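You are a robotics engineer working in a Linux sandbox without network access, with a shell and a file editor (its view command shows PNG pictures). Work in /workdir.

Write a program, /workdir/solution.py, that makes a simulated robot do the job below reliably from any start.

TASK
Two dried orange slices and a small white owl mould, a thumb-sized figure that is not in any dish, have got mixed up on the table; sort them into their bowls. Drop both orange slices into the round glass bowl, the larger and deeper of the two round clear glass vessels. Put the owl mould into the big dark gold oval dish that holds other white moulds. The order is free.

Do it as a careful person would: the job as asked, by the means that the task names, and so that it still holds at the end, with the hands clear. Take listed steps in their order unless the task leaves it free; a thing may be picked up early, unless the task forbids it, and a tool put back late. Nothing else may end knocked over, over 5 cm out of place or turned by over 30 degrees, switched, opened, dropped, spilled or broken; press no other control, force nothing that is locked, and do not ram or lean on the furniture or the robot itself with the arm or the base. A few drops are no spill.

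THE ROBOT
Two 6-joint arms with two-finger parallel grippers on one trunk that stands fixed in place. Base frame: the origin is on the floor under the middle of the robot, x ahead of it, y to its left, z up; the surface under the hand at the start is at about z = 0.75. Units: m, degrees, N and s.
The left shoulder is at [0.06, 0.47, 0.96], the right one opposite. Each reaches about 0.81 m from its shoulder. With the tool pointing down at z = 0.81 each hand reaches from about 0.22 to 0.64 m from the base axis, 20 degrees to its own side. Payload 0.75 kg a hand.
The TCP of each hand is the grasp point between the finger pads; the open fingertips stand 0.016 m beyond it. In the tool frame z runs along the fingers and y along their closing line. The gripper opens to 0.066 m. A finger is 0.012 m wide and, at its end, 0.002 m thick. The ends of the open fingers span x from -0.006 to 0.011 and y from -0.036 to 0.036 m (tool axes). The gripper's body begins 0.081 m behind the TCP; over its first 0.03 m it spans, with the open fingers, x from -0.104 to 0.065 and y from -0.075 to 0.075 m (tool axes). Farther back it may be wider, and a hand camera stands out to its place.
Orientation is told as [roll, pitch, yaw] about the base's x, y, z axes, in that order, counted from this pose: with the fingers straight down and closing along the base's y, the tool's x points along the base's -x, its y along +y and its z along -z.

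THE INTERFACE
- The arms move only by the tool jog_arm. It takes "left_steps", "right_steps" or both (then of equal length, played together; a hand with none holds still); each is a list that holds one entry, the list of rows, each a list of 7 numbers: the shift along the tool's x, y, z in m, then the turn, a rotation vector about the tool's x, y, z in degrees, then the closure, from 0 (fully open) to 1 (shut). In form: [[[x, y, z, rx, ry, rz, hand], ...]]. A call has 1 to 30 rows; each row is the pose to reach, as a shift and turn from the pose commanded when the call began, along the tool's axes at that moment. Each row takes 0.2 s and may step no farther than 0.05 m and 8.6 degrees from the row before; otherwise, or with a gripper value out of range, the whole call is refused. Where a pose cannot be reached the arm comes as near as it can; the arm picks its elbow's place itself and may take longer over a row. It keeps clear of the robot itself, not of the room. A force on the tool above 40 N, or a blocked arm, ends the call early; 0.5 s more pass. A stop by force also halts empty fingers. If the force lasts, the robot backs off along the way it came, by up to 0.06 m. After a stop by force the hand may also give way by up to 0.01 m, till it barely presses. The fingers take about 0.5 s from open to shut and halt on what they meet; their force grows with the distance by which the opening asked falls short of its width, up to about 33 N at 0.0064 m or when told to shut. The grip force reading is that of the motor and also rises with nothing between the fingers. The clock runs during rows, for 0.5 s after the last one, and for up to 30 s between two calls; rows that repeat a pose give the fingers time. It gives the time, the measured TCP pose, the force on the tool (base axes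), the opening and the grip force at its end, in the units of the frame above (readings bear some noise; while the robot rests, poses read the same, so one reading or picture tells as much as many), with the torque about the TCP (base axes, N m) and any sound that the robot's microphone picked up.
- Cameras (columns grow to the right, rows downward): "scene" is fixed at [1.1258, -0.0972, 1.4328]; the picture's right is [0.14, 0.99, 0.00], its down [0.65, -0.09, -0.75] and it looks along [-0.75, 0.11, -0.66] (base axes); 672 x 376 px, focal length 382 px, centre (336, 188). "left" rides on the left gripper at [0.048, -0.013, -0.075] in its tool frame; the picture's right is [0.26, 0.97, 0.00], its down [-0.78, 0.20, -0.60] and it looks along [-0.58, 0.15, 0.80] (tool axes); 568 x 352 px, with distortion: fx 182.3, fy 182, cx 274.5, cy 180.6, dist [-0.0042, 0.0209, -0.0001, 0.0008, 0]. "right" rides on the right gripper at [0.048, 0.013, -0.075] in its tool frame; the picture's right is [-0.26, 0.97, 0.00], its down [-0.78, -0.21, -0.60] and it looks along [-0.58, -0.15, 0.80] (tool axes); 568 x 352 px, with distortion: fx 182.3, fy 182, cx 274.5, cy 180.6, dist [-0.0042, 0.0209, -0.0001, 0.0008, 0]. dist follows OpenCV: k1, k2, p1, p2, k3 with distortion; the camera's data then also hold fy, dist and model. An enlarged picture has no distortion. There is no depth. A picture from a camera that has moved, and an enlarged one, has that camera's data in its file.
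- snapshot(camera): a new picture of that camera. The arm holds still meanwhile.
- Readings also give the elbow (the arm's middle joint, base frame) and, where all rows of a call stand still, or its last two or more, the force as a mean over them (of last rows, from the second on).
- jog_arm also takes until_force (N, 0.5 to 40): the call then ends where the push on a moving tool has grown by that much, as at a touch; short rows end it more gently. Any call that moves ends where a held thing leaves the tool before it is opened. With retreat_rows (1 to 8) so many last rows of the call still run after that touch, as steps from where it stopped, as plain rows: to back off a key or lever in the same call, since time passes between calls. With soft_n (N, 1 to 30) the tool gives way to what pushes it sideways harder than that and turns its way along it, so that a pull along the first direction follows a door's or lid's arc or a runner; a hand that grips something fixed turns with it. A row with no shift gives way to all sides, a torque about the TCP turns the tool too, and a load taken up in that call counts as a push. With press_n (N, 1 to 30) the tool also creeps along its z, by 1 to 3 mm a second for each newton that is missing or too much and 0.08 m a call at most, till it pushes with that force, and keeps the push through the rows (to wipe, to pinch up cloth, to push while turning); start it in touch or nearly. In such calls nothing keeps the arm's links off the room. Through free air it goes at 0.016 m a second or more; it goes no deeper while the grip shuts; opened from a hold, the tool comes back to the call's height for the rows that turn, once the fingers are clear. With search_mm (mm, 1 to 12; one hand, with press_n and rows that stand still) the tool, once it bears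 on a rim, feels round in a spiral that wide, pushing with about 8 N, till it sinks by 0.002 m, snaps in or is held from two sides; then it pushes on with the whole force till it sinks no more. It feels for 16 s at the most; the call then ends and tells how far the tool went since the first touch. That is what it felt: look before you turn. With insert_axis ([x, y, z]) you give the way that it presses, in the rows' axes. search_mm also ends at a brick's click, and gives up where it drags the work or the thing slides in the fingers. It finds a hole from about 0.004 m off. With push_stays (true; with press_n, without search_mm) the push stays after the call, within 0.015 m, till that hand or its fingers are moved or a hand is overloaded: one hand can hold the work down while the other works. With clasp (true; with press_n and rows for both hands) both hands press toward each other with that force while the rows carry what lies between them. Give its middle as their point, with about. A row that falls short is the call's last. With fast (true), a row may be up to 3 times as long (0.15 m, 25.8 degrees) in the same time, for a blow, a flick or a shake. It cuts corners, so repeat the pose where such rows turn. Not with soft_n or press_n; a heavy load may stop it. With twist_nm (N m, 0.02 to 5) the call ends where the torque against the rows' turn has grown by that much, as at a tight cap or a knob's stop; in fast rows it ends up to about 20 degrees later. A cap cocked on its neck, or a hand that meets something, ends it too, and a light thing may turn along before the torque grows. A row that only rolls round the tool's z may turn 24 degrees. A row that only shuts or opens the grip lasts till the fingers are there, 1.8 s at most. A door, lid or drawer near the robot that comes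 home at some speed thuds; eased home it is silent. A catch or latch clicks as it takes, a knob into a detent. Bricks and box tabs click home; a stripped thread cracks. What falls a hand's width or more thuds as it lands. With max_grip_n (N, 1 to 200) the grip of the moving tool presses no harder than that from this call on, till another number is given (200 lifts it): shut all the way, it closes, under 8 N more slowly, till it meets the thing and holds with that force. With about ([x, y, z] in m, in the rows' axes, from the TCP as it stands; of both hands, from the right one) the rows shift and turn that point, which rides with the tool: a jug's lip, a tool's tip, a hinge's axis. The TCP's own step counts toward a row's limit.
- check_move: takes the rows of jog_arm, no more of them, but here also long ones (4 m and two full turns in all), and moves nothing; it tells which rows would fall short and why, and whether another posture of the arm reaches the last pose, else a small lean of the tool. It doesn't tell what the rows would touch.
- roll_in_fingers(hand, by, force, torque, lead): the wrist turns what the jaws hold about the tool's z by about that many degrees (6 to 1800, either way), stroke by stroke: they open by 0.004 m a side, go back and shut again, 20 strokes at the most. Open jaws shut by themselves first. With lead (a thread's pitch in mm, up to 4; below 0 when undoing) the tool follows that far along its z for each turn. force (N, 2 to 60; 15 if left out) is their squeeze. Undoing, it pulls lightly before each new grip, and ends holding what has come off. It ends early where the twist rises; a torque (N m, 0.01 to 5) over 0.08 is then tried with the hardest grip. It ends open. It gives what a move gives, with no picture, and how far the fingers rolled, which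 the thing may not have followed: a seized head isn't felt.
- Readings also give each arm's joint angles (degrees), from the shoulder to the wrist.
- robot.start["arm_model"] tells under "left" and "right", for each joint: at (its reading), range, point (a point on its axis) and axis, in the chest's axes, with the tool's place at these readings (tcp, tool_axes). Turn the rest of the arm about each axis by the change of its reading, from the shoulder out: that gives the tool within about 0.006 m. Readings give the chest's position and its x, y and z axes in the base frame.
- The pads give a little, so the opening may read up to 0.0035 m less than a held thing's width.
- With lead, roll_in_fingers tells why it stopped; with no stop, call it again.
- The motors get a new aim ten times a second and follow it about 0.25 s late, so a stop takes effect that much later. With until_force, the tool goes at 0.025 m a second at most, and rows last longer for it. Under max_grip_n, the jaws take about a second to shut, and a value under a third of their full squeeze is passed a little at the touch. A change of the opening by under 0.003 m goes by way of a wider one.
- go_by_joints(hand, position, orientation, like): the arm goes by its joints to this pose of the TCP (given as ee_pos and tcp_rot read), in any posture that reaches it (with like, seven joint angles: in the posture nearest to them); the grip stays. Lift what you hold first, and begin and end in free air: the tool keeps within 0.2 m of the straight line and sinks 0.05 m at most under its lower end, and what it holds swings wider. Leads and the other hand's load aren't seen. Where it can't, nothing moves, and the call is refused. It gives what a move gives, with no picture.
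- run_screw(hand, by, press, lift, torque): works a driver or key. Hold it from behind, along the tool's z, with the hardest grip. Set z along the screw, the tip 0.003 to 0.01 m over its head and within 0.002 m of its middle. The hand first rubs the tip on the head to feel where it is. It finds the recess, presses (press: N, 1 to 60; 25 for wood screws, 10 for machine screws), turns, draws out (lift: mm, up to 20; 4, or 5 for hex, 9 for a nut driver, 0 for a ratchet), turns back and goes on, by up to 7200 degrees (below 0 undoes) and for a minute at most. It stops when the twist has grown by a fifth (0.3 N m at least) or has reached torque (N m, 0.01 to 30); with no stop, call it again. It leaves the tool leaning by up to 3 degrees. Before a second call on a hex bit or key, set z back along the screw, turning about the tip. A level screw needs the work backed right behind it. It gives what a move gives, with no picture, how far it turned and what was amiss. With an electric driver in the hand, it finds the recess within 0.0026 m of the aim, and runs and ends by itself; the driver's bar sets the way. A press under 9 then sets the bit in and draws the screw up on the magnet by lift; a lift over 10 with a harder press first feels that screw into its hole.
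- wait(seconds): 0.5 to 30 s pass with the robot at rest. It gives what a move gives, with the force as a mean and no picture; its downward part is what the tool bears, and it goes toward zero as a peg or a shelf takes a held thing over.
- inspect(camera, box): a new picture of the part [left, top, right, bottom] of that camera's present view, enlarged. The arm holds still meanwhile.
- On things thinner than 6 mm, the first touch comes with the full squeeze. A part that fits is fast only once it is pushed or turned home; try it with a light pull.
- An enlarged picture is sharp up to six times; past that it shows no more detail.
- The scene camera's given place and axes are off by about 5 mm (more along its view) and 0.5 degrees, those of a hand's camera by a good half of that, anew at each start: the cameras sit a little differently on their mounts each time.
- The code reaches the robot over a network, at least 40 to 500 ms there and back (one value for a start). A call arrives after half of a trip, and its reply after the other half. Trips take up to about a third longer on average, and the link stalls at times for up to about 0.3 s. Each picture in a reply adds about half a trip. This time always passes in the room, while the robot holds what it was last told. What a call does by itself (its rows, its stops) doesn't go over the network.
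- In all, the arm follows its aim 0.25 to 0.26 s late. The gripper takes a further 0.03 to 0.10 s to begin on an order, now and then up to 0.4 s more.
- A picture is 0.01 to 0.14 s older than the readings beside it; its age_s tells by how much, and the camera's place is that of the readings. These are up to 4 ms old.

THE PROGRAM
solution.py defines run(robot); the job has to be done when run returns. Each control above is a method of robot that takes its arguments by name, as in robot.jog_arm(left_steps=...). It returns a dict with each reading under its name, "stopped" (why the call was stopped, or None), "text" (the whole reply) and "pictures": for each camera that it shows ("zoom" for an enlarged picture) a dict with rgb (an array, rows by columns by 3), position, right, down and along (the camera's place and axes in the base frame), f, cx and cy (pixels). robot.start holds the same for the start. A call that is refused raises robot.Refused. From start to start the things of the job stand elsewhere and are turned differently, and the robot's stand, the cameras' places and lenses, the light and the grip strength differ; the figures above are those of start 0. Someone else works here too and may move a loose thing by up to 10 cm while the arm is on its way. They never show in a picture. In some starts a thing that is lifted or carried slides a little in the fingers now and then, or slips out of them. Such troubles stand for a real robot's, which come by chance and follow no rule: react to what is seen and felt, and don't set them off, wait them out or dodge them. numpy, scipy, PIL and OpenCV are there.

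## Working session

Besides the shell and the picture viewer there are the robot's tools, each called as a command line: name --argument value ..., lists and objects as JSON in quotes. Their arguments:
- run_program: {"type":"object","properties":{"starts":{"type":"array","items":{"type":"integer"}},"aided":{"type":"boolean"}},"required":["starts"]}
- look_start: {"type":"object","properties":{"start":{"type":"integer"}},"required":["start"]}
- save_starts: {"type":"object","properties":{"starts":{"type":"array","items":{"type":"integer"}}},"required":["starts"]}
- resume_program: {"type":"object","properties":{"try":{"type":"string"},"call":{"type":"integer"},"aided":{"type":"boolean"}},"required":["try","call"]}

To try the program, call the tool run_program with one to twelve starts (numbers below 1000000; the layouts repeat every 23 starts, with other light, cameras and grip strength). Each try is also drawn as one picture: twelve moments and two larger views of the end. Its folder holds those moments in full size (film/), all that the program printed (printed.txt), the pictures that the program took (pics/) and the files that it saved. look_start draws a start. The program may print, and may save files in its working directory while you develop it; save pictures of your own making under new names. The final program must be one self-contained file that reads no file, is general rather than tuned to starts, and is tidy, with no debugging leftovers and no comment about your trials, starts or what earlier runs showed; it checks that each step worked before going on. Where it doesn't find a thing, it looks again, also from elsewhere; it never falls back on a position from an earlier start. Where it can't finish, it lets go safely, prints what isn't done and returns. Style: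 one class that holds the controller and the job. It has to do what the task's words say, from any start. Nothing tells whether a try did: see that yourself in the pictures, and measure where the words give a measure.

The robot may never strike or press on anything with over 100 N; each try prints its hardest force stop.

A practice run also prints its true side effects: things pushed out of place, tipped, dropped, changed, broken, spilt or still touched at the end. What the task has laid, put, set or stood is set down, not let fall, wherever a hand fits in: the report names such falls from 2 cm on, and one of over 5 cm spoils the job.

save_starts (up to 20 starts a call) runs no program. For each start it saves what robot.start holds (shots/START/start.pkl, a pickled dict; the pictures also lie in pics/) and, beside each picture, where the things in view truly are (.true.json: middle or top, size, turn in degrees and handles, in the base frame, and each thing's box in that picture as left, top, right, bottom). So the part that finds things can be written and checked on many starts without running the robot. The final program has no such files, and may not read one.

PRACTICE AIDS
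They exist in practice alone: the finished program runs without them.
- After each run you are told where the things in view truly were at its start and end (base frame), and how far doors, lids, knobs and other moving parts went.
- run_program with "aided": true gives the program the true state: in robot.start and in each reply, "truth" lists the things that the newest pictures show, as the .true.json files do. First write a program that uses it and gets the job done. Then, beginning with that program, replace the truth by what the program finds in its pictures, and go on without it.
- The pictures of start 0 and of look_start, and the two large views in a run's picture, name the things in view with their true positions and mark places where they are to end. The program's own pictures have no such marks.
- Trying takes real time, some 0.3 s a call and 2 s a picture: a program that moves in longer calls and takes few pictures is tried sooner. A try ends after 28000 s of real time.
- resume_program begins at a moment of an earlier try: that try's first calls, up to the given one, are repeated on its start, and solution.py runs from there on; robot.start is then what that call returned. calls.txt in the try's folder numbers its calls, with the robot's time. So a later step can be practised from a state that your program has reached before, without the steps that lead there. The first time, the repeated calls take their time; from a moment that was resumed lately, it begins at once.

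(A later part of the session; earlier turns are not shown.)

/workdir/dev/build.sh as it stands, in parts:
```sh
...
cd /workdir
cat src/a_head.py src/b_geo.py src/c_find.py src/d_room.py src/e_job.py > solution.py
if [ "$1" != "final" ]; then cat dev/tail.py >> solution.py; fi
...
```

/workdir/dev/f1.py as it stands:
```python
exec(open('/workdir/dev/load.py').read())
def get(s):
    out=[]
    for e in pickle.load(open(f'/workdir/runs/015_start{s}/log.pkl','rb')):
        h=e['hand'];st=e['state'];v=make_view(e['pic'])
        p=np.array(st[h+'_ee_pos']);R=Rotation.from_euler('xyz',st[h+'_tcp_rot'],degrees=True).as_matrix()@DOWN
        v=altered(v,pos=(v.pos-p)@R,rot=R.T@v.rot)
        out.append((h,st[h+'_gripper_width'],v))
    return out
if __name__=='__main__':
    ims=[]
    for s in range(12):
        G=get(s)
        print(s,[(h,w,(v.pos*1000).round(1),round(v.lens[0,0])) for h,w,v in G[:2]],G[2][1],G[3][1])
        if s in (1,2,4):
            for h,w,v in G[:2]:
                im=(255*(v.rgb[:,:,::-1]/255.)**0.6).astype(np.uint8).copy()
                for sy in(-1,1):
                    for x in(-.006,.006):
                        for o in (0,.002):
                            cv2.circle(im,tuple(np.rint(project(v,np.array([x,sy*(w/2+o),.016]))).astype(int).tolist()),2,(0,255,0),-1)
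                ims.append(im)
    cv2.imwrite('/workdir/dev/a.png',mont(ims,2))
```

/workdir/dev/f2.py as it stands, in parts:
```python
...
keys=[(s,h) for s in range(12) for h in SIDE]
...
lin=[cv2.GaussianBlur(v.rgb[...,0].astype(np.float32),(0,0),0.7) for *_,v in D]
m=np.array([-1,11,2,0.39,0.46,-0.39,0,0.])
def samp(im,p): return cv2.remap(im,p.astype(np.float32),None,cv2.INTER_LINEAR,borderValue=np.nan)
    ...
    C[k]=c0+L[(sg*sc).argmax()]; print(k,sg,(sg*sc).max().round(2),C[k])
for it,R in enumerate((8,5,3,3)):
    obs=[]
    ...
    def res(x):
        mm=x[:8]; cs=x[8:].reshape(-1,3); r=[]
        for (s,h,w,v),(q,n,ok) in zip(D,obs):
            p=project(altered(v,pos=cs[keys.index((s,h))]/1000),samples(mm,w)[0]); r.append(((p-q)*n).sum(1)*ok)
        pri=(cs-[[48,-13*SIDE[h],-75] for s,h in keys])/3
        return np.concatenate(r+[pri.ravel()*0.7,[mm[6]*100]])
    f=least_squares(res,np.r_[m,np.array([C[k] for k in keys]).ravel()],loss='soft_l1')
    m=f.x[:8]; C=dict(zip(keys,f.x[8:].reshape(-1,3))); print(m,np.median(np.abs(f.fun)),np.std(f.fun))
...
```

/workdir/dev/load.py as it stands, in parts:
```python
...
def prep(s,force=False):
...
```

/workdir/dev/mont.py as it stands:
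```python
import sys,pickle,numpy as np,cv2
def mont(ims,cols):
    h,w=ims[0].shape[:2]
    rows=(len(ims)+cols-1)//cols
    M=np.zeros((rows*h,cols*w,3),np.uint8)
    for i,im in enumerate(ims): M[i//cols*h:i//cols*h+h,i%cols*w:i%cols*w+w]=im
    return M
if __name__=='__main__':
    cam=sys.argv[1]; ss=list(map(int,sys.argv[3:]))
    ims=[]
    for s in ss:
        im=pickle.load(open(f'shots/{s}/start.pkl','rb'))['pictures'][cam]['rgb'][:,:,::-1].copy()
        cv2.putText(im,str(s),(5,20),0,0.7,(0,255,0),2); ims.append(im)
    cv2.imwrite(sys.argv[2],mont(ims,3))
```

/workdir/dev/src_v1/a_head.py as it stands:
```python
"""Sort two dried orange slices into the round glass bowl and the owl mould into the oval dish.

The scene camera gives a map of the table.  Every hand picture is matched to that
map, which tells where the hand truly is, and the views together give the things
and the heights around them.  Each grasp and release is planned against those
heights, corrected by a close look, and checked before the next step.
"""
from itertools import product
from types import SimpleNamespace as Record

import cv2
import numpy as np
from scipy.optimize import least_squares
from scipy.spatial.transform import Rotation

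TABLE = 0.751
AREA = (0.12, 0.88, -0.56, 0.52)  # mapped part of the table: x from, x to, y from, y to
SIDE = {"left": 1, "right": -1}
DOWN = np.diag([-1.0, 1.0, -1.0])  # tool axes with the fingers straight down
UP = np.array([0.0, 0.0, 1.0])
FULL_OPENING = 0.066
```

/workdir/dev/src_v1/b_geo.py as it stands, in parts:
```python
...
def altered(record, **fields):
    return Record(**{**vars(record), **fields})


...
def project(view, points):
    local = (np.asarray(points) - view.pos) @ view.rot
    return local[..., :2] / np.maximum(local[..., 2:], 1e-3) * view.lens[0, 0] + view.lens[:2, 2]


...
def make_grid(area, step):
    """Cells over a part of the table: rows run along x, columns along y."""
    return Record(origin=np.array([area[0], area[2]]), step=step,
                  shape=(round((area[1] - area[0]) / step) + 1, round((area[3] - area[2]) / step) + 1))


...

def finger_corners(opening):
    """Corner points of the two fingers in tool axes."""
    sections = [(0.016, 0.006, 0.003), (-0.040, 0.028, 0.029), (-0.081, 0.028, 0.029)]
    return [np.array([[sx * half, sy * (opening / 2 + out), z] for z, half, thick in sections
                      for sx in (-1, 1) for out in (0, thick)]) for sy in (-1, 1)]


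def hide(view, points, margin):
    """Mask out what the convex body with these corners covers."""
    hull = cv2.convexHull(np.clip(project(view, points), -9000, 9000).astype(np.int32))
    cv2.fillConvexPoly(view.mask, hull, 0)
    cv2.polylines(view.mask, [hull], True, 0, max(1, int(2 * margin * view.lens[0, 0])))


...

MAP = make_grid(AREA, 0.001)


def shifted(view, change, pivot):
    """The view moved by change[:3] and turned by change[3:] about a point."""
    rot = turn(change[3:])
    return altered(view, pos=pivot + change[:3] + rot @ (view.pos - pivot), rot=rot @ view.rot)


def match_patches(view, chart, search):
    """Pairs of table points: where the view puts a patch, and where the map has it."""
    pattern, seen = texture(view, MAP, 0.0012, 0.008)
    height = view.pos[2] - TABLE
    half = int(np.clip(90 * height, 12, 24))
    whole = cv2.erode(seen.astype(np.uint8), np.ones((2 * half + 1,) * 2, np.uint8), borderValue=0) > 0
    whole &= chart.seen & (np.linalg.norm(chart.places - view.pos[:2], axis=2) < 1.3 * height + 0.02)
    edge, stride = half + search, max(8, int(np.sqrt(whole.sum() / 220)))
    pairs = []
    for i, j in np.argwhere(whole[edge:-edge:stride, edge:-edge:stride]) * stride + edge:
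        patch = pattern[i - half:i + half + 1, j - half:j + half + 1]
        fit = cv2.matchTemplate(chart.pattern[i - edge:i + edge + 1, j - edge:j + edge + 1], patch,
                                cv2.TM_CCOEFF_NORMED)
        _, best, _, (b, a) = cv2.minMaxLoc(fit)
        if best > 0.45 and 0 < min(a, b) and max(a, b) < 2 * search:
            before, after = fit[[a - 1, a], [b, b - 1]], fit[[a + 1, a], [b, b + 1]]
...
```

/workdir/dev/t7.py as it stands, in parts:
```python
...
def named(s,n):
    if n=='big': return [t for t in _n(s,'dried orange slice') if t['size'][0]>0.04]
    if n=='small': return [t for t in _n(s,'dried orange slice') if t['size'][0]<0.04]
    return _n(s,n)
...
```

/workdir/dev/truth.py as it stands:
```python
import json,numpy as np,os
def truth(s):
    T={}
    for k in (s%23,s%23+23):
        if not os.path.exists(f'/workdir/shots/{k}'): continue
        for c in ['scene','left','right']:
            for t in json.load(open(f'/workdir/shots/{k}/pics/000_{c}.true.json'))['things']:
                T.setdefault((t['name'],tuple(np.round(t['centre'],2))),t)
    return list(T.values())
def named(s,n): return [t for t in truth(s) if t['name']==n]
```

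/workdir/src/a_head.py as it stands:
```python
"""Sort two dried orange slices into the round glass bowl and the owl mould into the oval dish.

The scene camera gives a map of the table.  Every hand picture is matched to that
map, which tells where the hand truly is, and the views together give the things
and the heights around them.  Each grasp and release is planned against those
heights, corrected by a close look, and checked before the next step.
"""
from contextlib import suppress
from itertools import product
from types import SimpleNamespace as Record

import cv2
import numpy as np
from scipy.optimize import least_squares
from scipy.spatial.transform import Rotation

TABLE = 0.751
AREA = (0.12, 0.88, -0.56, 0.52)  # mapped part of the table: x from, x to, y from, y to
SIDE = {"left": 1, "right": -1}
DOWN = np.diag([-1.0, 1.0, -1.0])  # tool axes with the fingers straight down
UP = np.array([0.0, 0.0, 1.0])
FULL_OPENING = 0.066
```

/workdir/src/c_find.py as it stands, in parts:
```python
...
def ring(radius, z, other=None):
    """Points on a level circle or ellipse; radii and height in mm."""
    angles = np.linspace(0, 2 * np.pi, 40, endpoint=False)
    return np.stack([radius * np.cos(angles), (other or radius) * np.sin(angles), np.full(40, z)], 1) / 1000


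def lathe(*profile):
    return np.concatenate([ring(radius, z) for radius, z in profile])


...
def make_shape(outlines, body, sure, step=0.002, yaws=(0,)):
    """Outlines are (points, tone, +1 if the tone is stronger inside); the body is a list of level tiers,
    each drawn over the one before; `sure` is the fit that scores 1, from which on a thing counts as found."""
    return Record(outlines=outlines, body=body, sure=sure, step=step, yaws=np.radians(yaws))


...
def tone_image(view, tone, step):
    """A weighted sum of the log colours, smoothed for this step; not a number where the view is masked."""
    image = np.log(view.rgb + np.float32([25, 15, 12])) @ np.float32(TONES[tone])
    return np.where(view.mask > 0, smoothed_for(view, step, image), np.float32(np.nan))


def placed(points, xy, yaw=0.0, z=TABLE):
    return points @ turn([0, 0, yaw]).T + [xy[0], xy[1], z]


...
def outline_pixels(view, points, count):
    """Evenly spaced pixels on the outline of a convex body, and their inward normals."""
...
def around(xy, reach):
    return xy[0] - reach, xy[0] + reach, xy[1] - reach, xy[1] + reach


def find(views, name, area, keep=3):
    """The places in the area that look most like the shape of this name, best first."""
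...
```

View /workdir/dev/a.png

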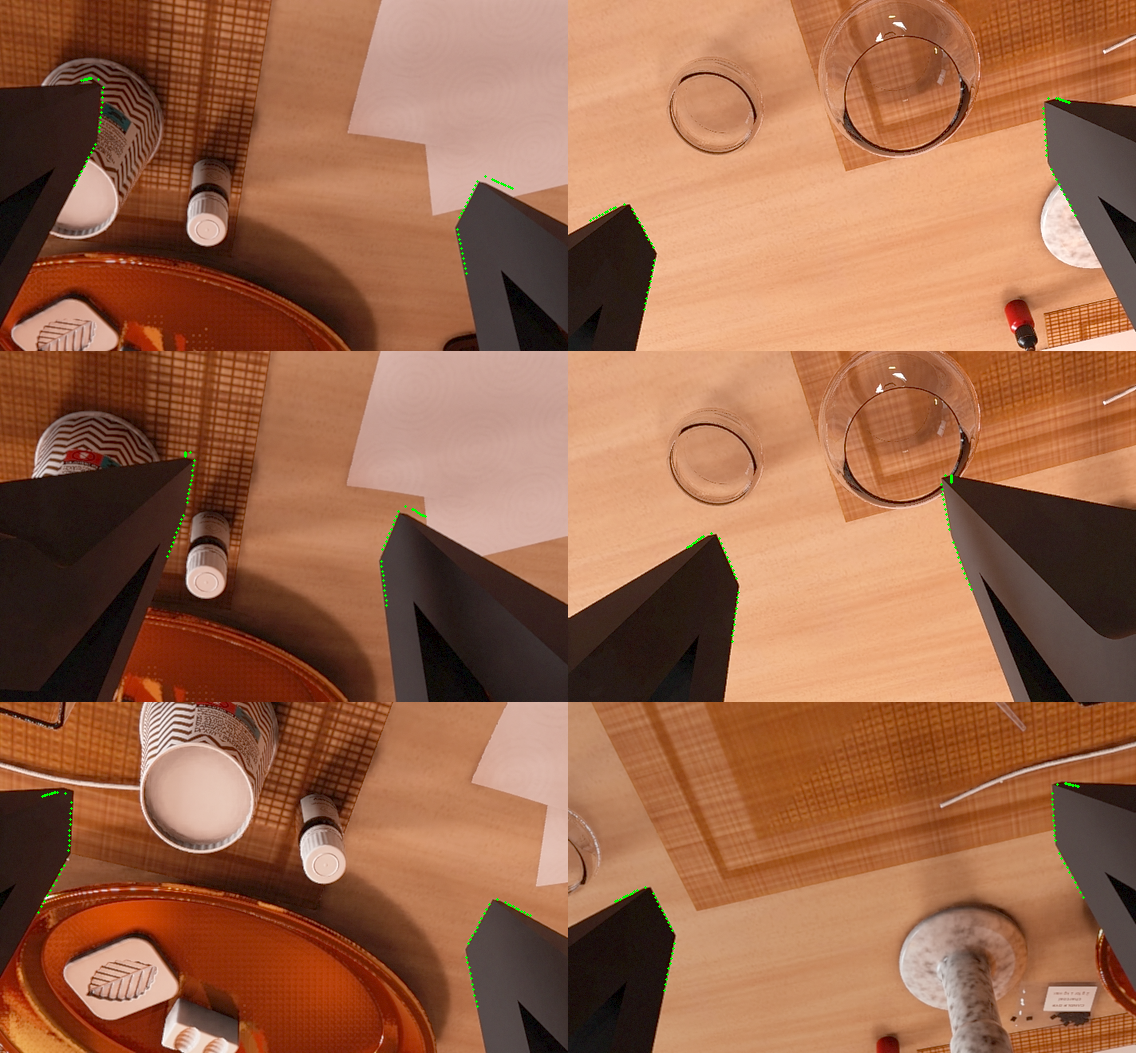

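```bash
cd /workdir && python3 - <<'E'
s=open('dev/f2.py').read()
s=s.replace("m=np.array([-1,11,2,0.39,0.46,-0.39,0,0.])","m=np.array([-1.5,8.6,1.7,0.25,0.46,-0.35,0.1,0.])")
s=s.replace("[mm[6]*100]","[(mm[4]-0.46)*1000,mm[7]*100]")
s=s.replace("f=least_squares(res,","""n=len(res(np.r_[m,np.zeros(72)+50])); sp=np.zeros((n,80),bool); sp[:,:8]=True
    for i,(s,h,w,v) in enumerate(D): j=keys.index((s,h)); sp[i*62:(i+1)*62,8+3*j:11+3*j]=True
    sp[62*len(D):62*len(D)+72,8:]=np.eye(72,dtype=bool)
    f=least_squares(res,jac_sparsity=sp,x_scale='jac',max_nfev=40,x0=""")
s=s.replace("(8,5,3,3)","(10,8,5,3,3)")
open('dev/f2.py','w').write(s)
E
time python3 dev/f2.py | tail -29
```

```text
[-1.44   8.495  2.097  0.189  0.46  -0.353  0.097 -0.107] 0.4116558642076676 1.2167406670260523
[-1.613  8.344  2.02   0.188  0.461 -0.344  0.094 -0.106] 0.42032755087801565 0.9999232103318492
[-1.612  8.342  2.025  0.187  0.46  -0.344  0.094 -0.102] 0.4655097573482283 0.8319387761123148
[-1.617  8.34   2.011  0.188  0.46  -0.344  0.095 -0.098] 0.46746319796226843 0.7272291311853281
[-1.616  8.339  2.015  0.187  0.46  -0.344  0.094 -0.099] 0.47848620181038726 0.7282274751762111
(0, 'left') [1.1 1.1 1.5]
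(0, 'right') [ 0.8 -0.3 -0.3]
(1, 'left') [ 1.5  0.8 -3.8]
(1, 'right') [ 1.  -0.1  1.7]
(2, 'left') [-0.6 -0.4 -4.8]
(2, 'right') [-2.1  0.8  5.5]
(3, 'left') [ 1.3  0.7 -1.4]
(3, 'right') [-1.1  0.5  0.2]
(4, 'left') [-3.2  1.5  5.7]
(4, 'right') [-2.6 -1.6  0.8]
(5, 'left') [ 0.9  1.8 -2.8]
(5, 'right') [-0.6 -2.8 -0.8]
(6, 'left') [-3.1 -0.2  4.7]
(6, 'right') [ 1.9 -2.8 -3. ]
(7, 'left') [-0.5  2.1  0.7]
(7, 'right') [ 2.9 -2.8 -1.6]
(8, 'left') [-2.4  0.3  1.5]
(8, 'right') [-0.9 -0.6 -3.9]
(9, 'left') [ 3.8  2.9 -5.2]
(9, 'right') [-0.3  1.2  2.9]
(10, 'left') [ 2.3  0.7 -0.5]
(10, 'right') [1.  1.5 1.3]
(11, 'left') [ 0.3 -0.3 -0.5]
(11, 'right') [-1.5  0.3 -0.1]
real	0m17.573s
user	0m16.498s
sys	0m0.465s
```

View /workdir/dev/a.png

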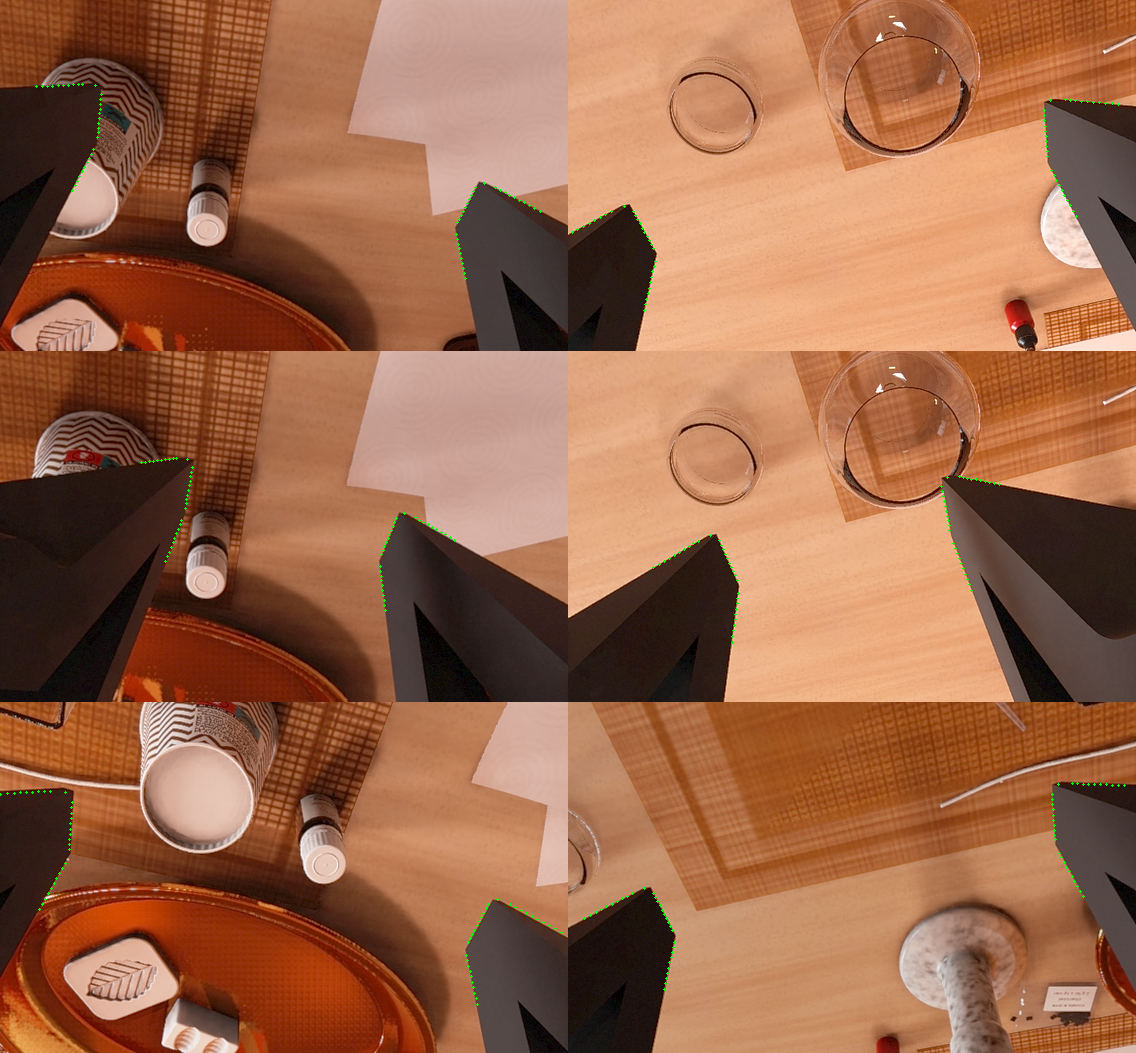

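```bash
cd /workdir && python3 - <<'E'
s=open('src/b_geo.py').read()
old=s[s.index("def finger_corners"):s.index("def hide(")]
new='''def finger_section(z):
    """A finger's front and rear edge (tool x) and its thickness at this tool z."""
    return [np.interp(z, [-0.04, TIP], ends) for ends in ([-0.026, TIP_FRONT], [0.028, TIP_REAR], [0.029, 0.003])]


def finger_corners(opening):
    """Corner points of the two fingers in tool axes."""
    sections = [(z, *finger_section(z)) for z in (TIP, -0.04, -0.081)]
    return [np.array([[x, side * (opening / 2 + out), z] for z, front, rear, thick in sections
                      for x in (front, rear) for out in (0, thick)]) for side in (-1, 1)]


'''
s=s.replace(old,new)
s=s.replace('''MAP = make_grid(AREA, 0.001)

''','''MAP = make_grid(AREA, 0.001)
TIP_OUTLINE = np.array([[0.0106, 0.0075, 0.004], [TIP_REAR, 0.002, TIP], [TIP_REAR, 0, TIP], [TIP_FRONT, 0, TIP],
                        [-0.0057, 0.0011, 0.004]])


def locate_camera(view):
    """Where a hand's camera sits, from the outline of the wide open fingers; None if that is not clear.

    The view and the result are in tool axes."""
    corners = np.array([((TIP_OUTLINE + [0, FULL_OPENING / 2, 0]) * [1, side, 1])[::side] for side in (-1, 1)])
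    points = np.linspace(corners[:, :-1], corners[:, 1:], 12)[1:-1]
    along = project(view, corners[:, 1:]) - project(view, corners[:, :-1])
    outward = along[..., ::-1] * [-1, 1] / np.linalg.norm(along, axis=-1, keepdims=True)
    pos, red = view.pos, cv2.GaussianBlur(view.rgb[..., 0].astype(np.float32), (0, 0), 1)
    for step, width, contrast in ((0.001, 4, 25), (0.0002, 1.5, 150)):
        choices = pos + step * np.array(list(product(range(-10, 11), repeat=3)))
        pixels = project(view, points + (view.pos - choices)[:, None, None, None])
        outside, inside = (cv2.remap(red, np.float32(pixels + way * outward).reshape(len(choices), -1, 2), None,
                                     cv2.INTER_LINEAR, borderMode=cv2.BORDER_REPLICATE) for way in (width, -width))
        best = np.tanh((outside - inside) / contrast).mean(1).argmax()
        pos = choices[best]
    return pos if (outside[best] - inside[best] > 8).mean() > 0.8 else None

''')
open('src/b_geo.py','w').write(s)
s=open('src/a_head.py').read()
s=s.replace("FULL_OPENING = 0.066\n","FULL_OPENING = 0.066\nTIP, TIP_FRONT, TIP_REAR = 0.016, -0.0016, 0.0083  # the end of a finger: its tool z, and its span in tool x\n")
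open('src/a_head.py','w').write(s)
E
cat > dev/f3.py <<'E'
exec(open('/workdir/dev/f1.py').read().split("if __name__")[0])
m,C=pickle.load(open('/workdir/dev/fing.pkl','rb'))
for s in range(12):
    for h,w,v in get(s)[:2]:
        t=time.time(); c=locate_camera(v)
        print(s,h,None if c is None else (c*1000-C[s,h]).round(1),round(time.time()-t,2),end=' | ')
    print()
E
python3 dev/f3.py
```

```text
0 left [ 0.1 -0.  -0.2] 0.26 | 0 right [ 0.   0.  -0.1] 0.16 | 
1 left [-0.1 -0.2  0. ] 0.18 | 1 right [ 0.1 -0.1 -0.4] 0.17 | 
2 left [-0.  -0.  -0.3] 0.17 | 2 right [ 0.1  0.1 -0.3] 0.17 | 
3 left [ 0.2  0.  -0.4] 0.16 | 3 right [ 0.1 -0.  -0.2] 0.18 | 
4 left None 0.18 | 4 right [-0.   0.  -0.4] 0.18 | 
5 left [ 0.1 -0.  -0.3] 0.17 | 5 right [ 0.1  0.1 -0.4] 0.16 | 
6 left [ 0.1 -0.1 -0.2] 0.22 | 6 right [-0.1  0.1 -0. ] 0.17 | 
7 left [ 0.2  0.1 -0.3] 0.17 | 7 right [-0.1 -0.   0.1] 0.17 | 
8 left [-0.   0.1 -0.3] 0.18 | 8 right [ 0.   0.2 -0.4] 0.15 | 
9 left [ 0.1 -0.  -0.5] 0.15 | 9 right [ 0.  -0.  -0.2] 0.17 | 
10 left [-0.   0.1 -0.1] 0.17 | 10 right [ 0.2  0.1 -0.6] 0.16 | 
11 left [ 0.   0.  -0.2] 0.17 | 11 right [ 0.1 -0.  -0.4] 0.17 | 
```

```bash
cd /workdir && grep -h "STOCK" runs/013_start*/dev_log.txt | grep -o "dish([^)]*)" | uniq -c | head -40; grep -h "spot dish" runs/013_start*/dev_log.txt | cut -c1-150; cat > dev/d1.py <<'E'
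exec(open('/workdir/dev/load.py').read())
V=pickle.load(open('/workdir/runs/013_start4/views.pkl','rb'))
S=[v for v in V if v['hand']=='scene']
print([v['call'] for v in S][:6])
ims=[]
for e in S[:2]:
    v=e['view'] if e is not S[0] else altered(e['view'],pos=S[1]['view'].pos,rot=S[1]['view'].rot)
    im=v.rgb[:,:,::-1].copy(); t=tone_image(v,'red',0.003); t=cv2.cvtColor(np.uint8(np.clip((np.nan_to_num(t)-0.3)*120,0,255)),cv2.COLOR_GRAY2BGR)
    for xy,yaw,col in (((.567,.130),80,(0,255,0)),((.558,.114),73,(255,0,0))):
        p,_=outline_pixels(v,placed(SHAPES['dish'].outlines[0][0],xy,np.radians(yaw)),60)
        for q in p:
            for i in (im,t): cv2.circle(i,tuple(np.rint(q).astype(int).tolist()),2,col,-1)
    c=project(v,np.array([.567,.13,.77])).astype(int)
    for i in (im,t): ims.append(cv2.getRectSubPix(i,(560,400),(float(c[0]),float(c[1]))))
cv2.imwrite('/workdir/dev/a.png',mont(ims,2))
E
python3 dev/d1.py
```

```text
      4 dish(590,286 y125 s1.42)
      1 dish(560,126 y85 s1.33)
      1 dish(560,128 y82 s1.33)
      1 dish(560,137 y68 s1.33)
      3 dish(560,128 y82 s1.33)
      1 dish(557,117 y74 s1.33)
      1 dish(560,128 y82 s1.33)
      1 dish(557,117 y74 s1.33)
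      1 dish(560,128 y82 s1.33)
      2 dish(557,116 y73 s1.33)
      5 dish(558,117 y73 s1.33)
      1 dish(668,185 y77 s1.63)
      4 dish(668,185 y79 s1.63)
      5 dish(715,191 y82 s1.61)
[ 43   91.3]   spot dish(592,286 y126 s1.42)  dish(592,286 y126 s1.30) dish(604,339 y47 s0.71) dish(539,312 y158 s0.65)
[ 43   91.4]   spot dish(558,114 y73 s1.33) MOVED dish(558,114 y73 s1.10) dish(600,144 y151 s0.71)
[ 48   93.9]   spot dish(558,113 y71 s1.33)  dish(558,113 y71 s0.98) dish(608,161 y176 s0.66)
[117  222.6]   spot dish(560,128 y82 s1.33)  dish(560,128 y82 s1.22) dish(534,81 y44 s0.79) dish(604,141 y151 s0.69)
[ 41   92.1]   spot dish(667,185 y79 s1.63)  dish(667,185 y79 s1.43) dish(730,230 y169 s0.81) dish(698,237 y37 s0.66)
[ 41  103.1]   spot dish(715,189 y82 s1.61)  dish(715,189 y82 s1.31) dish(752,236 y25 s0.70)
[11, 43, 48, 82, 117, 142]
```

View /workdir/dev/a.png

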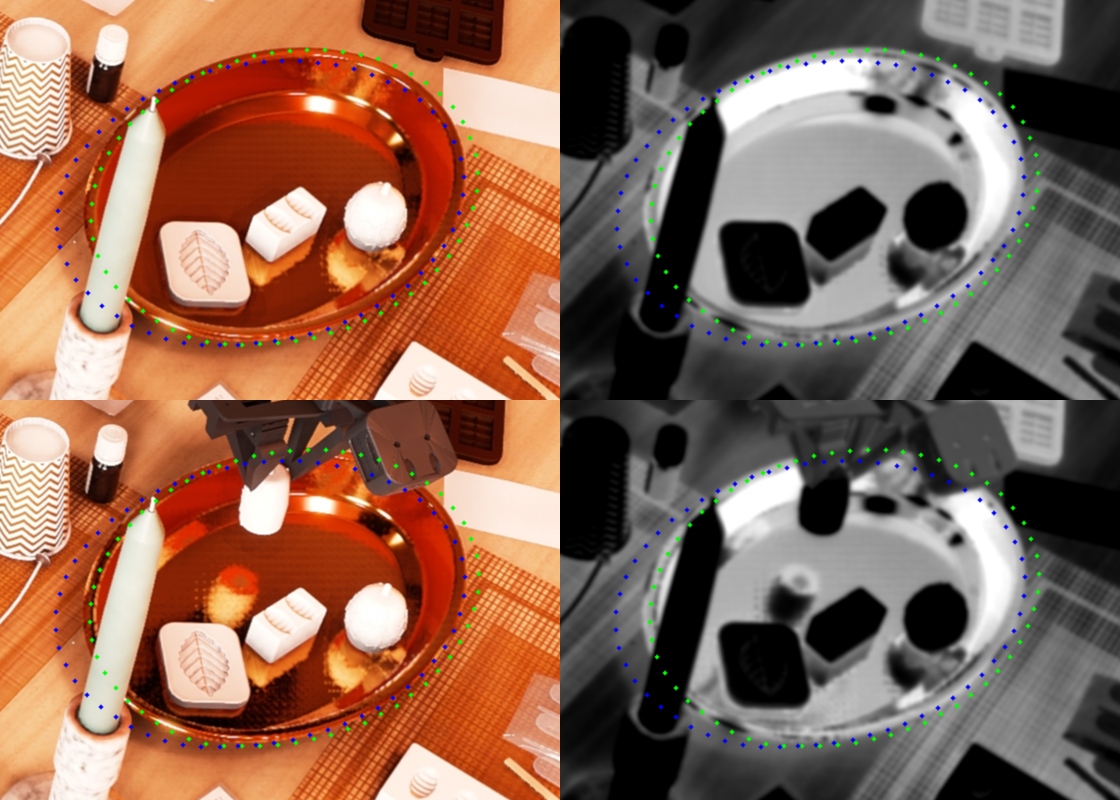

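```bash
cd /workdir && cat dev/ev.py; cat dev/truth.py; cat dev/fit.py | head -40; python3 dev/ev.py scene "dish" | tail -16
```

```text
exec(open('/workdir/dev/load.py').read())
cv2.setNumThreads(1)
N={**{k:'dried orange slice' for k in SHAPES if 'slice' in k},'standing owl':'owl mould','lying owl':'owl mould','bowl':'round glass bowl','dish':'oval dish','tealight glass':'tealight glass','square glass':'square glass','cup':'paper cup','bottle':'fragrance bottle','candle':'taper candle'}
mode=sys.argv[1]
for k in sys.argv[2].split(','):
    for s in (map(int,sys.argv[3:]) if len(sys.argv)>3 else range(12)):
        V=prep(s); V=V if mode=='all' else V[:1] if mode=='scene' else V[1:]
        T=np.array([t['centre'][:2] for t in named(s,N[k])]+[[9,9]]); t0=time.time()
        F=find(V,k,(0.17, 0.80, -0.45, 0.45),4)
        out=[]
        for f in F:
            d=f.xy-T; e=d[np.linalg.norm(d,axis=1).argmin()]*1000
            out.append(f'{f.score:.2f}'+(f' OK({e[0]:+.0f},{e[1]:+.0f})' if np.hypot(*e)<15 else f' x({f.xy[0]:.2f},{f.xy[1]:.2f})'))
        print(k,s,f'{time.time()-t0:.1f}s',' | '.join(out),flush=True)
import json,numpy as np,os
def truth(s):
    T={}
    for k in (s%23,s%23+23):
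        if not os.path.exists(f'/workdir/shots/{k}'): continue
        for c in ['scene','left','right']:
            for t in json.load(open(f'/workdir/shots/{k}/pics/000_{c}.true.json'))['things']:
                T.setdefault((t['name'],tuple(np.round(t['centre'],2))),t)
    return list(T.values())
def named(s,n): return [t for t in truth(s) if t['name']==n]
exec(open('/workdir/dev/load.py').read())
cv2.setNumThreads(1)
D={s:prep(s) for s in range(12)}
C={}
def sc(name,outl,width,blur,sel=slice(None),starts=range(12),yaw=None,reach=7,dx=(0,0)):
    sh=make_shape(outl,None,0); out=[]
    for s in starts:
        V=D[s][sel]; T=named(s,name)
        if not T: continue
        im=[]
        for v in V:
            d={}
            for _,t,_ in outl:
                k=(id(v),TONES[t],blur)
                if k not in C: C[k]=tone_image(v,t,blur)
                d[t]=C[k]
            im.append(d)
        off=lattice(np.arange(-reach,reach+0.1,0.7)/1000)
        out.append(outline_scores(V,im,sh,T[0]['centre'][:2],np.radians(T[0]['yaw']) if yaw else 0,off,width,80).max())
    return np.array(out)
dish 0 1.0s 1.72 OK(-2,-2) | 0.89 x(0.64,0.10) | 0.72 x(0.69,0.03) | 0.70 x(0.71,0.11)
dish 1 1.0s 1.41 OK(+1,+1) | 0.72 x(0.61,0.33) | 0.68 x(0.69,0.39) | 0.66 x(0.73,-0.13)
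dish 2 1.0s 1.77 OK(-1,+0) | 0.72 x(0.67,0.14) | 0.68 x(0.40,-0.09) | 0.65 x(0.82,0.17)
dish 3 1.1s 1.78 OK(+1,-1) | 0.79 x(0.72,0.22) | 0.71 x(0.68,0.12) | 0.69 x(0.18,0.33)
dish 4 0.9s 1.25 OK(-2,-4) | 0.84 x(0.61,0.17) | 0.72 x(0.26,-0.02) | 0.72 x(0.53,0.18)
dish 5 0.8s 1.74 OK(-6,+1) | 0.81 x(0.55,0.18) | 0.77 x(0.65,0.21) | 0.72 x(0.58,0.12)
dish 6 0.9s 1.67 OK(-3,+4) | 0.93 x(0.61,0.18) | 0.75 x(0.67,0.10) | 0.69 x(0.47,-0.03)
dish 7 1.0s 1.61 OK(-0,+1) | 0.81 x(0.70,0.20) | 0.76 x(0.73,0.23) | 0.72 x(0.68,0.13)
dish 8 1.0s 1.67 OK(-2,+5) | 0.77 x(0.72,0.15) | 0.73 x(0.66,0.16) | 0.65 x(0.75,0.23)
dish 9 1.0s 1.69 OK(+1,-1) | 0.69 x(0.67,0.09) | 0.63 x(0.75,0.18) | 0.58 x(0.70,0.11)
dish 10 1.0s 1.63 OK(-2,-4) | 0.86 x(0.68,0.11) | 0.62 x(0.77,0.17) | 0.57 x(0.63,0.13)
dish 11 1.0s 1.57 OK(+2,-2) | 0.94 x(0.64,0.17) | 0.73 x(0.68,0.20) | 0.69 x(0.63,0.07)
```

```bash
cd /workdir && cat > dev/d2.py <<'E'
exec(open('/workdir/dev/load.py').read())
ims=[]
for s in (0,1,2,4,5,8,9,11):
    v=prep(s)[0]; T=named(s,'oval dish')[0]
    if s==0: print(T)
    a=np.linspace(0,2*np.pi,540); d=np.arange(-30,20,0.5)[:,None]
    P=np.stack([(153.5+d)*np.cos(a),(105.5+d)*np.sin(a),38+0*d*a],-1)/1000
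    p=project(v,placed(P,T['centre'][:2],np.radians(T['yaw']))).astype(np.float32)
    im=cv2.remap(v.rgb,p,None,cv2.INTER_LINEAR)[:,:,::-1].copy()
    t=cv2.remap(tone_image(v,'red',0.001),p,None,cv2.INTER_LINEAR); t=cv2.cvtColor(np.uint8(np.clip((np.nan_to_num(t)-0.3)*100,0,255)),cv2.COLOR_GRAY2BGR)
    for i in (im,t): i[60,::6]=(0,255,0); ims.append(i)
cv2.imwrite('/workdir/dev/a.png',mont(ims,2))
E
python3 dev/d2.py
```

```text
{'name': 'oval dish', 'centre': [0.667, 0.134, 0.77], 'size': [0.309, 0.213, 0.04], 'yaw': -100.0, 'tilt': 0, 'foot_top_z': [0.75, 0.79], 'box': [339, 232, 489, 316]}
```

View /workdir/dev/a.png

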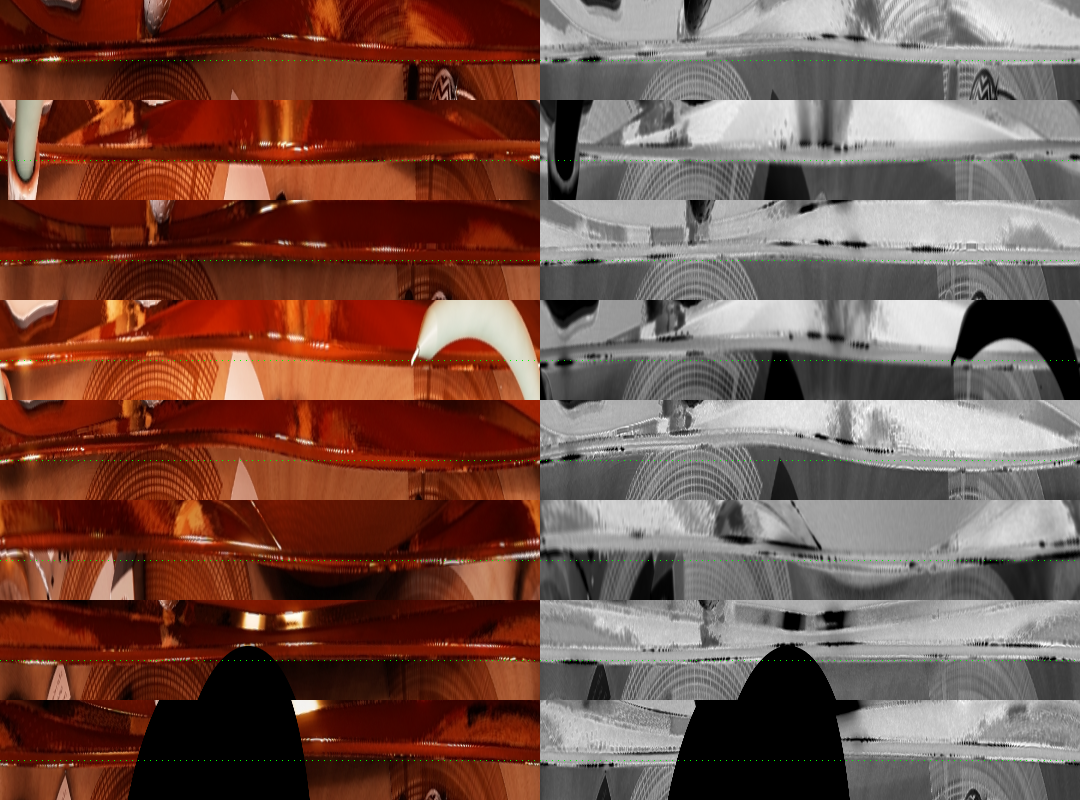

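```bash
cd /workdir && cat > dev/d3.py <<'E'
exec(open('/workdir/dev/load.py').read())
cv2.setNumThreads(1)
from multiprocessing import Pool
cases=[(prep(s)[0],named(s,'oval dish')[0]) for s in range(12)]
for s,n in ((4,6),(1,2),(7,2),(8,2)):
    V=[v['view'] for v in pickle.load(open(f'/workdir/runs/013_start{s}/views.pkl','rb')) if v['hand']=='scene']
    cases+=[(v,named(s,'oval dish')[0]) for v in V[1:n]]
def trial(a):
    tone,d,step=a
    TONES['t']=tone
    SHAPES['dish']=make_shape([(np.r_[ring(128,0,83),ring(153.5+d,38,105.5+d)],'t',1)],None,0.42,step,range(0,180,15))
    E=[];S=[];S2=[]
    for v,T in cases:
        F=find([v],'dish',around(T['centre'][:2],0.12),3); E.append(np.linalg.norm(F[0].xy-T['centre'][:2])*1000); S.append(F[0].score); S2.append(F[1].score)
    return f"{a} err mean {np.mean(E):.1f} max {np.max(E):.0f} score min {np.min(S):.2f} med {np.median(S):.2f} second max {np.max(S2):.2f} | {np.round(E[12:]).astype(int)}"
with Pool(4) as p:
    for r in p.imap(trial,list(product([(1.5,-1.5,0),(1.0,-1.5,0),(0.5,-1.5,0),(0,-1.5,0),(1.5,-1.2,-0.8),(1.5,-2.5,0)],(0,-2),(0.006,0.0045)))): print(r,flush=True)
E
nproc; time python3 dev/d3.py
```

```text
2
((1.5, -1.5, 0), 0, 0.006) err mean 6.0 max 27 score min 0.98 med 1.51 second max 0.95 | [21 27 10  8 10  4  0  5]
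((1.5, -1.5, 0), 0, 0.0045) err mean 6.7 max 35 score min 0.93 med 1.49 second max 1.02 | [23 35 10  9 10  4  2  7]
((1.5, -1.5, 0), -2, 0.006) err mean 6.5 max 27 score min 0.99 med 1.40 second max 1.00 | [ 5 27  8  5  8  9  1  5]
((1.5, -1.5, 0), -2, 0.0045) err mean 7.6 max 23 score min 0.98 med 1.36 second max 1.03 | [21 23  9  9  9  5  3 10]
((1.0, -1.5, 0), 0, 0.006) err mean 8.9 max 26 score min 1.06 med 1.35 second max 1.02 | [ 6 26 11 10 11  4  3  6]
((1.0, -1.5, 0), 0, 0.0045) err mean 6.9 max 24 score min 0.94 med 1.35 second max 1.02 | [22 24 10 10  9  4  5  6]
((1.0, -1.5, 0), -2, 0.006) err mean 8.4 max 25 score min 0.97 med 1.38 second max 1.10 | [ 5 25  8 11  8  9  0  5]
((1.0, -1.5, 0), -2, 0.0045) err mean 7.4 max 21 score min 0.94 med 1.29 second max 1.24 | [21 14 15  8  7  5  2  7]
((0.5, -1.5, 0), 0, 0.006) err mean 12.6 max 51 score min 1.06 med 1.36 second max 1.22 | [ 6  6 20 20 20  5  3 51]
((0.5, -1.5, 0), 0, 0.0045) err mean 12.6 max 50 score min 1.01 med 1.24 second max 1.10 | [21  7 21 19 20  5  5 50]
((0.5, -1.5, 0), -2, 0.006) err mean 11.7 max 54 score min 0.89 med 1.29 second max 1.01 | [ 3 22  8 54  8  9  2 31]
((0.5, -1.5, 0), -2, 0.0045) err mean 11.3 max 50 score min 0.99 med 1.26 second max 1.17 | [14 14  9 12  8  7  7 50]
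((0, -1.5, 0), 0, 0.006) err mean 12.3 max 52 score min 1.08 med 1.42 second max 1.16 | [ 6  6 20 20 20  5  5 52]
((0, -1.5, 0), 0, 0.0045) err mean 13.0 max 50 score min 1.02 med 1.24 second max 1.15 | [20  7 11 19 11  3  5 50]
((0, -1.5, 0), -2, 0.006) err mean 15.7 max 57 score min 0.91 med 1.33 second max 1.13 | [ 4 52  8 57  8  8  6 50]
((0, -1.5, 0), -2, 0.0045) err mean 15.6 max 62 score min 0.75 med 1.22 second max 1.26 | [12 14  9 62 16 14  7 51]
((1.5, -1.2, -0.8), 0, 0.006) err mean 7.0 max 28 score min 1.13 med 1.61 second max 1.08 | [24 28 11 21 11  4  2  9]
((1.5, -1.2, -0.8), 0, 0.0045) err mean 8.1 max 35 score min 0.99 med 1.60 second max 1.18 | [24 35 10 31 10  4  4  6]
((1.5, -1.2, -0.8), -2, 0.006) err mean 8.4 max 27 score min 1.15 med 1.52 second max 1.13 | [21 27 13 14 13  9  0  5]
((1.5, -1.2, -0.8), -2, 0.0045) err mean 8.4 max 34 score min 1.01 med 1.37 second max 1.18 | [21 11  8 34  8  5  5  8]
((1.5, -2.5, 0), 0, 0.006) err mean 12.4 max 48 score min 0.84 med 1.49 second max 1.20 | [23 24 21 22 21  2  2 48]
((1.5, -2.5, 0), 0, 0.0045) err mean 8.4 max 24 score min 1.06 med 1.43 second max 1.23 | [23 24 21 10 21  4  7  8]
((1.5, -2.5, 0), -2, 0.006) err mean 9.8 max 25 score min 1.08 med 1.52 second max 1.22 | [21 25  8 18  8  8  0  5]
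((1.5, -2.5, 0), -2, 0.0045) err mean 8.8 max 22 score min 1.04 med 1.35 second max 1.28 | [22 14  9 13  8  7  3  6]
real	1m7.871s
user	2m7.315s
sys	0m1.234s
```

```bash
cd /workdir && cat > dev/d4.py <<'E'
exec(open('/workdir/dev/d3.py').read().split('with Pool')[0])
for v,T in cases:
    if not hasattr(v,'done'):
        s=[s for s in range(12) if named(s,'oval dish')[0]==T]
cs=list(range(12))+[4]*5+[1,7,8]
for (v,T),s in zip(cases,cs):
    xy=named(s,'taper candle')[0]['centre'][:2] if named(s,'taper candle') else None
    if xy is None: print('no candle',s); continue
    for part in (lathe((22,0),(22,137)),lathe((14,137),(14,312))): hide(v,placed(part,xy),0.003)
with Pool(2) as p:
    for r in p.imap(trial,list(product([(1.5,-1.5,0),(1.2,-1.5,0),(1.5,-1.2,-0.5)],(0,-1.5),(0.006,0.008)))): print(r,flush=True)
E
time python3 dev/d4.py
```

```text
no candle 1
no candle 1
((1.5, -1.5, 0), 0, 0.006) err mean 6.0 max 27 score min 1.03 med 1.53 second max 0.95 | [23 27 10  9 10  4  0  5]
((1.5, -1.5, 0), 0, 0.008) err mean 6.9 max 27 score min 1.13 med 1.54 second max 1.01 | [25 27 10 10 10  4  4 10]
((1.5, -1.5, 0), -1.5, 0.006) err mean 5.4 max 11 score min 1.14 med 1.48 second max 0.99 | [11 10  8  8  8  5  2  7]
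((1.5, -1.5, 0), -1.5, 0.008) err mean 6.4 max 27 score min 1.14 med 1.50 second max 0.99 | [23 27  4  4  4  4  3  8]
((1.2, -1.5, 0), 0, 0.006) err mean 6.1 max 26 score min 1.06 med 1.49 second max 0.96 | [22 26 10  9 10  4  3  5]
((1.2, -1.5, 0), 0, 0.008) err mean 6.7 max 27 score min 0.98 med 1.49 second max 1.03 | [23 27 10  6 10  4  4  9]
((1.2, -1.5, 0), -1.5, 0.006) err mean 6.1 max 12 score min 1.15 med 1.42 second max 1.09 | [11 10  8 10  8  5  2  8]
((1.2, -1.5, 0), -1.5, 0.008) err mean 7.6 max 25 score min 1.00 med 1.50 second max 0.99 | [ 6 25 12 12 12  4  4 12]
((1.5, -1.2, -0.5), 0, 0.006) err mean 5.6 max 24 score min 1.19 med 1.61 second max 1.04 | [24 11 10  9 10  4  0 11]
((1.5, -1.2, -0.5), 0, 0.008) err mean 6.7 max 27 score min 1.23 med 1.61 second max 1.13 | [25 27 10  6 10  4  4 10]
((1.5, -1.2, -0.5), -1.5, 0.006) err mean 6.7 max 27 score min 1.25 med 1.55 second max 1.03 | [24 27  8  5  8  9  2  8]
((1.5, -1.2, -0.5), -1.5, 0.008) err mean 7.6 max 27 score min 1.15 med 1.61 second max 1.07 | [25 27 12 20 17  4  3  8]
real	0m25.865s
user	0m48.591s
sys	0m0.683s
```

```bash
cd /workdir && cat > dev/d5.py <<'E'
exec(open('/workdir/dev/d3.py').read().split('with Pool')[0])
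def trial(a):
    k,d,step,extra=a
    TONES['t']=(k,-k,0); TONES['u']=(0.3*k,0.5*k,0)
    o=[(np.r_[ring(128,0,83),ring(153.5+d,38,105.5+d)],'t',1)]
    if extra==1: o+=[(ring(145,37,97),'t',1)]
    if extra==2: o+=[(ring(153.5,38,105.5),'u',-1)]
    SHAPES['dish']=make_shape(o,None,0.3,step,range(0,180,15))
    E=[];S=[];S2=[]
    for v,T in cases:
        F=find([v],'dish',around(T['centre'][:2],0.12),3); E.append(np.linalg.norm(F[0].xy-T['centre'][:2])*1000); S.append(F[0].score); S2.append(F[1].score)
    return f"{a} err mean {np.mean(E):.1f} max {np.max(E):.0f} score min {np.min(S):.2f} med {np.median(S):.2f} second max {np.max(S2):.2f} | {np.round(E[12:]).astype(int)}"
with Pool(2) as p:
    for r in p.imap(trial,list(product((0.8,0.4),(0,-2),(0.006,0.008),(0,1,2)))): print(r,flush=True)
E
time python3 dev/d5.py
```

```text
(0.8, 0, 0.006, 0) err mean 6.6 max 23 score min 1.09 med 1.80 second max 1.03 | [21 23 10 10 10  4  0  5]
(0.8, 0, 0.006, 1) err mean 5.3 max 14 score min 0.78 med 1.31 second max 0.83 | [11  6  8 14  8  3  2  7]
(0.8, 0, 0.006, 2) err mean 7.3 max 24 score min 0.90 med 1.38 second max 1.00 | [ 7  7 11  8 10  5  3 10]
(0.8, 0, 0.008, 0) err mean 6.8 max 32 score min 1.18 med 1.78 second max 1.23 | [22 32 11  7 11  4  4  7]
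(0.8, 0, 0.008, 1) err mean 8.3 max 55 score min 0.82 med 1.40 second max 0.98 | [16 16  8 55  9  4  0  8]
(0.8, 0, 0.008, 2) err mean 9.1 max 37 score min 0.85 med 1.41 second max 1.14 | [ 7  7 13  9 13  4  6 37]
(0.8, -2, 0.006, 0) err mean 7.0 max 22 score min 1.09 med 1.64 second max 1.19 | [10 22  8  8  8  6  5 10]
(0.8, -2, 0.006, 1) err mean 4.3 max 9 score min 0.82 med 1.18 second max 0.97 | [3 3 3 2 3 3 2 5]
(0.8, -2, 0.006, 2) err mean 7.9 max 23 score min 0.89 med 1.30 second max 0.99 | [ 8  8 14  7 14  6  5 10]
(0.8, -2, 0.008, 0) err mean 7.7 max 23 score min 1.12 med 1.70 second max 1.26 | [21 23 14 13 14  6  2 10]
(0.8, -2, 0.008, 1) err mean 9.0 max 52 score min 0.87 med 1.36 second max 1.02 | [52 16  6 14  6  7  4 10]
(0.8, -2, 0.008, 2) err mean 7.3 max 19 score min 0.87 med 1.42 second max 1.16 | [ 7  7 13  9  8  4  4  6]
(0.4, 0, 0.006, 0) err mean 6.3 max 21 score min 0.76 med 1.20 second max 0.78 | [20 10 10 10 17  3  2  5]
(0.4, 0, 0.006, 1) err mean 4.8 max 15 score min 0.51 med 0.86 second max 0.58 | [ 6  6  8 15  8  3  2  6]
(0.4, 0, 0.006, 2) err mean 7.1 max 20 score min 0.60 med 0.92 second max 0.69 | [ 7  7 20  8 10  5  5 11]
(0.4, 0, 0.008, 0) err mean 9.1 max 52 score min 0.67 med 1.19 second max 0.86 | [20 52 11 11 11  4  6  9]
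(0.4, 0, 0.008, 1) err mean 6.5 max 14 score min 0.51 med 0.92 second max 0.63 | [13 14 11 14 11  3  3 12]
(0.4, 0, 0.008, 2) err mean 7.3 max 18 score min 0.61 med 0.95 second max 0.81 | [18  7 13  9 13  4  4  8]
(0.4, -2, 0.006, 0) err mean 8.2 max 51 score min 0.64 med 1.11 second max 0.76 | [10 51  5  8  8  8  5  7]
(0.4, -2, 0.006, 1) err mean 5.7 max 10 score min 0.53 med 0.77 second max 0.60 | [ 5  3  3  6  3 10  2  5]
(0.4, -2, 0.006, 2) err mean 7.7 max 14 score min 0.60 med 0.89 second max 0.68 | [ 8  8 14  8 14  6  5 11]
(0.4, -2, 0.008, 0) err mean 7.6 max 21 score min 0.75 med 1.16 second max 0.89 | [13 21 14 10 14  6  2 10]
(0.4, -2, 0.008, 1) err mean 11.6 max 53 score min 0.50 med 0.93 second max 0.68 | [18 53  6 52  6  7  4 10]
(0.4, -2, 0.008, 2) err mean 7.6 max 20 score min 0.63 med 0.93 second max 0.81 | [ 8  8 12  9  8  4  4  8]
real	1m13.868s
user	2m22.291s
sys	0m0.654s
```

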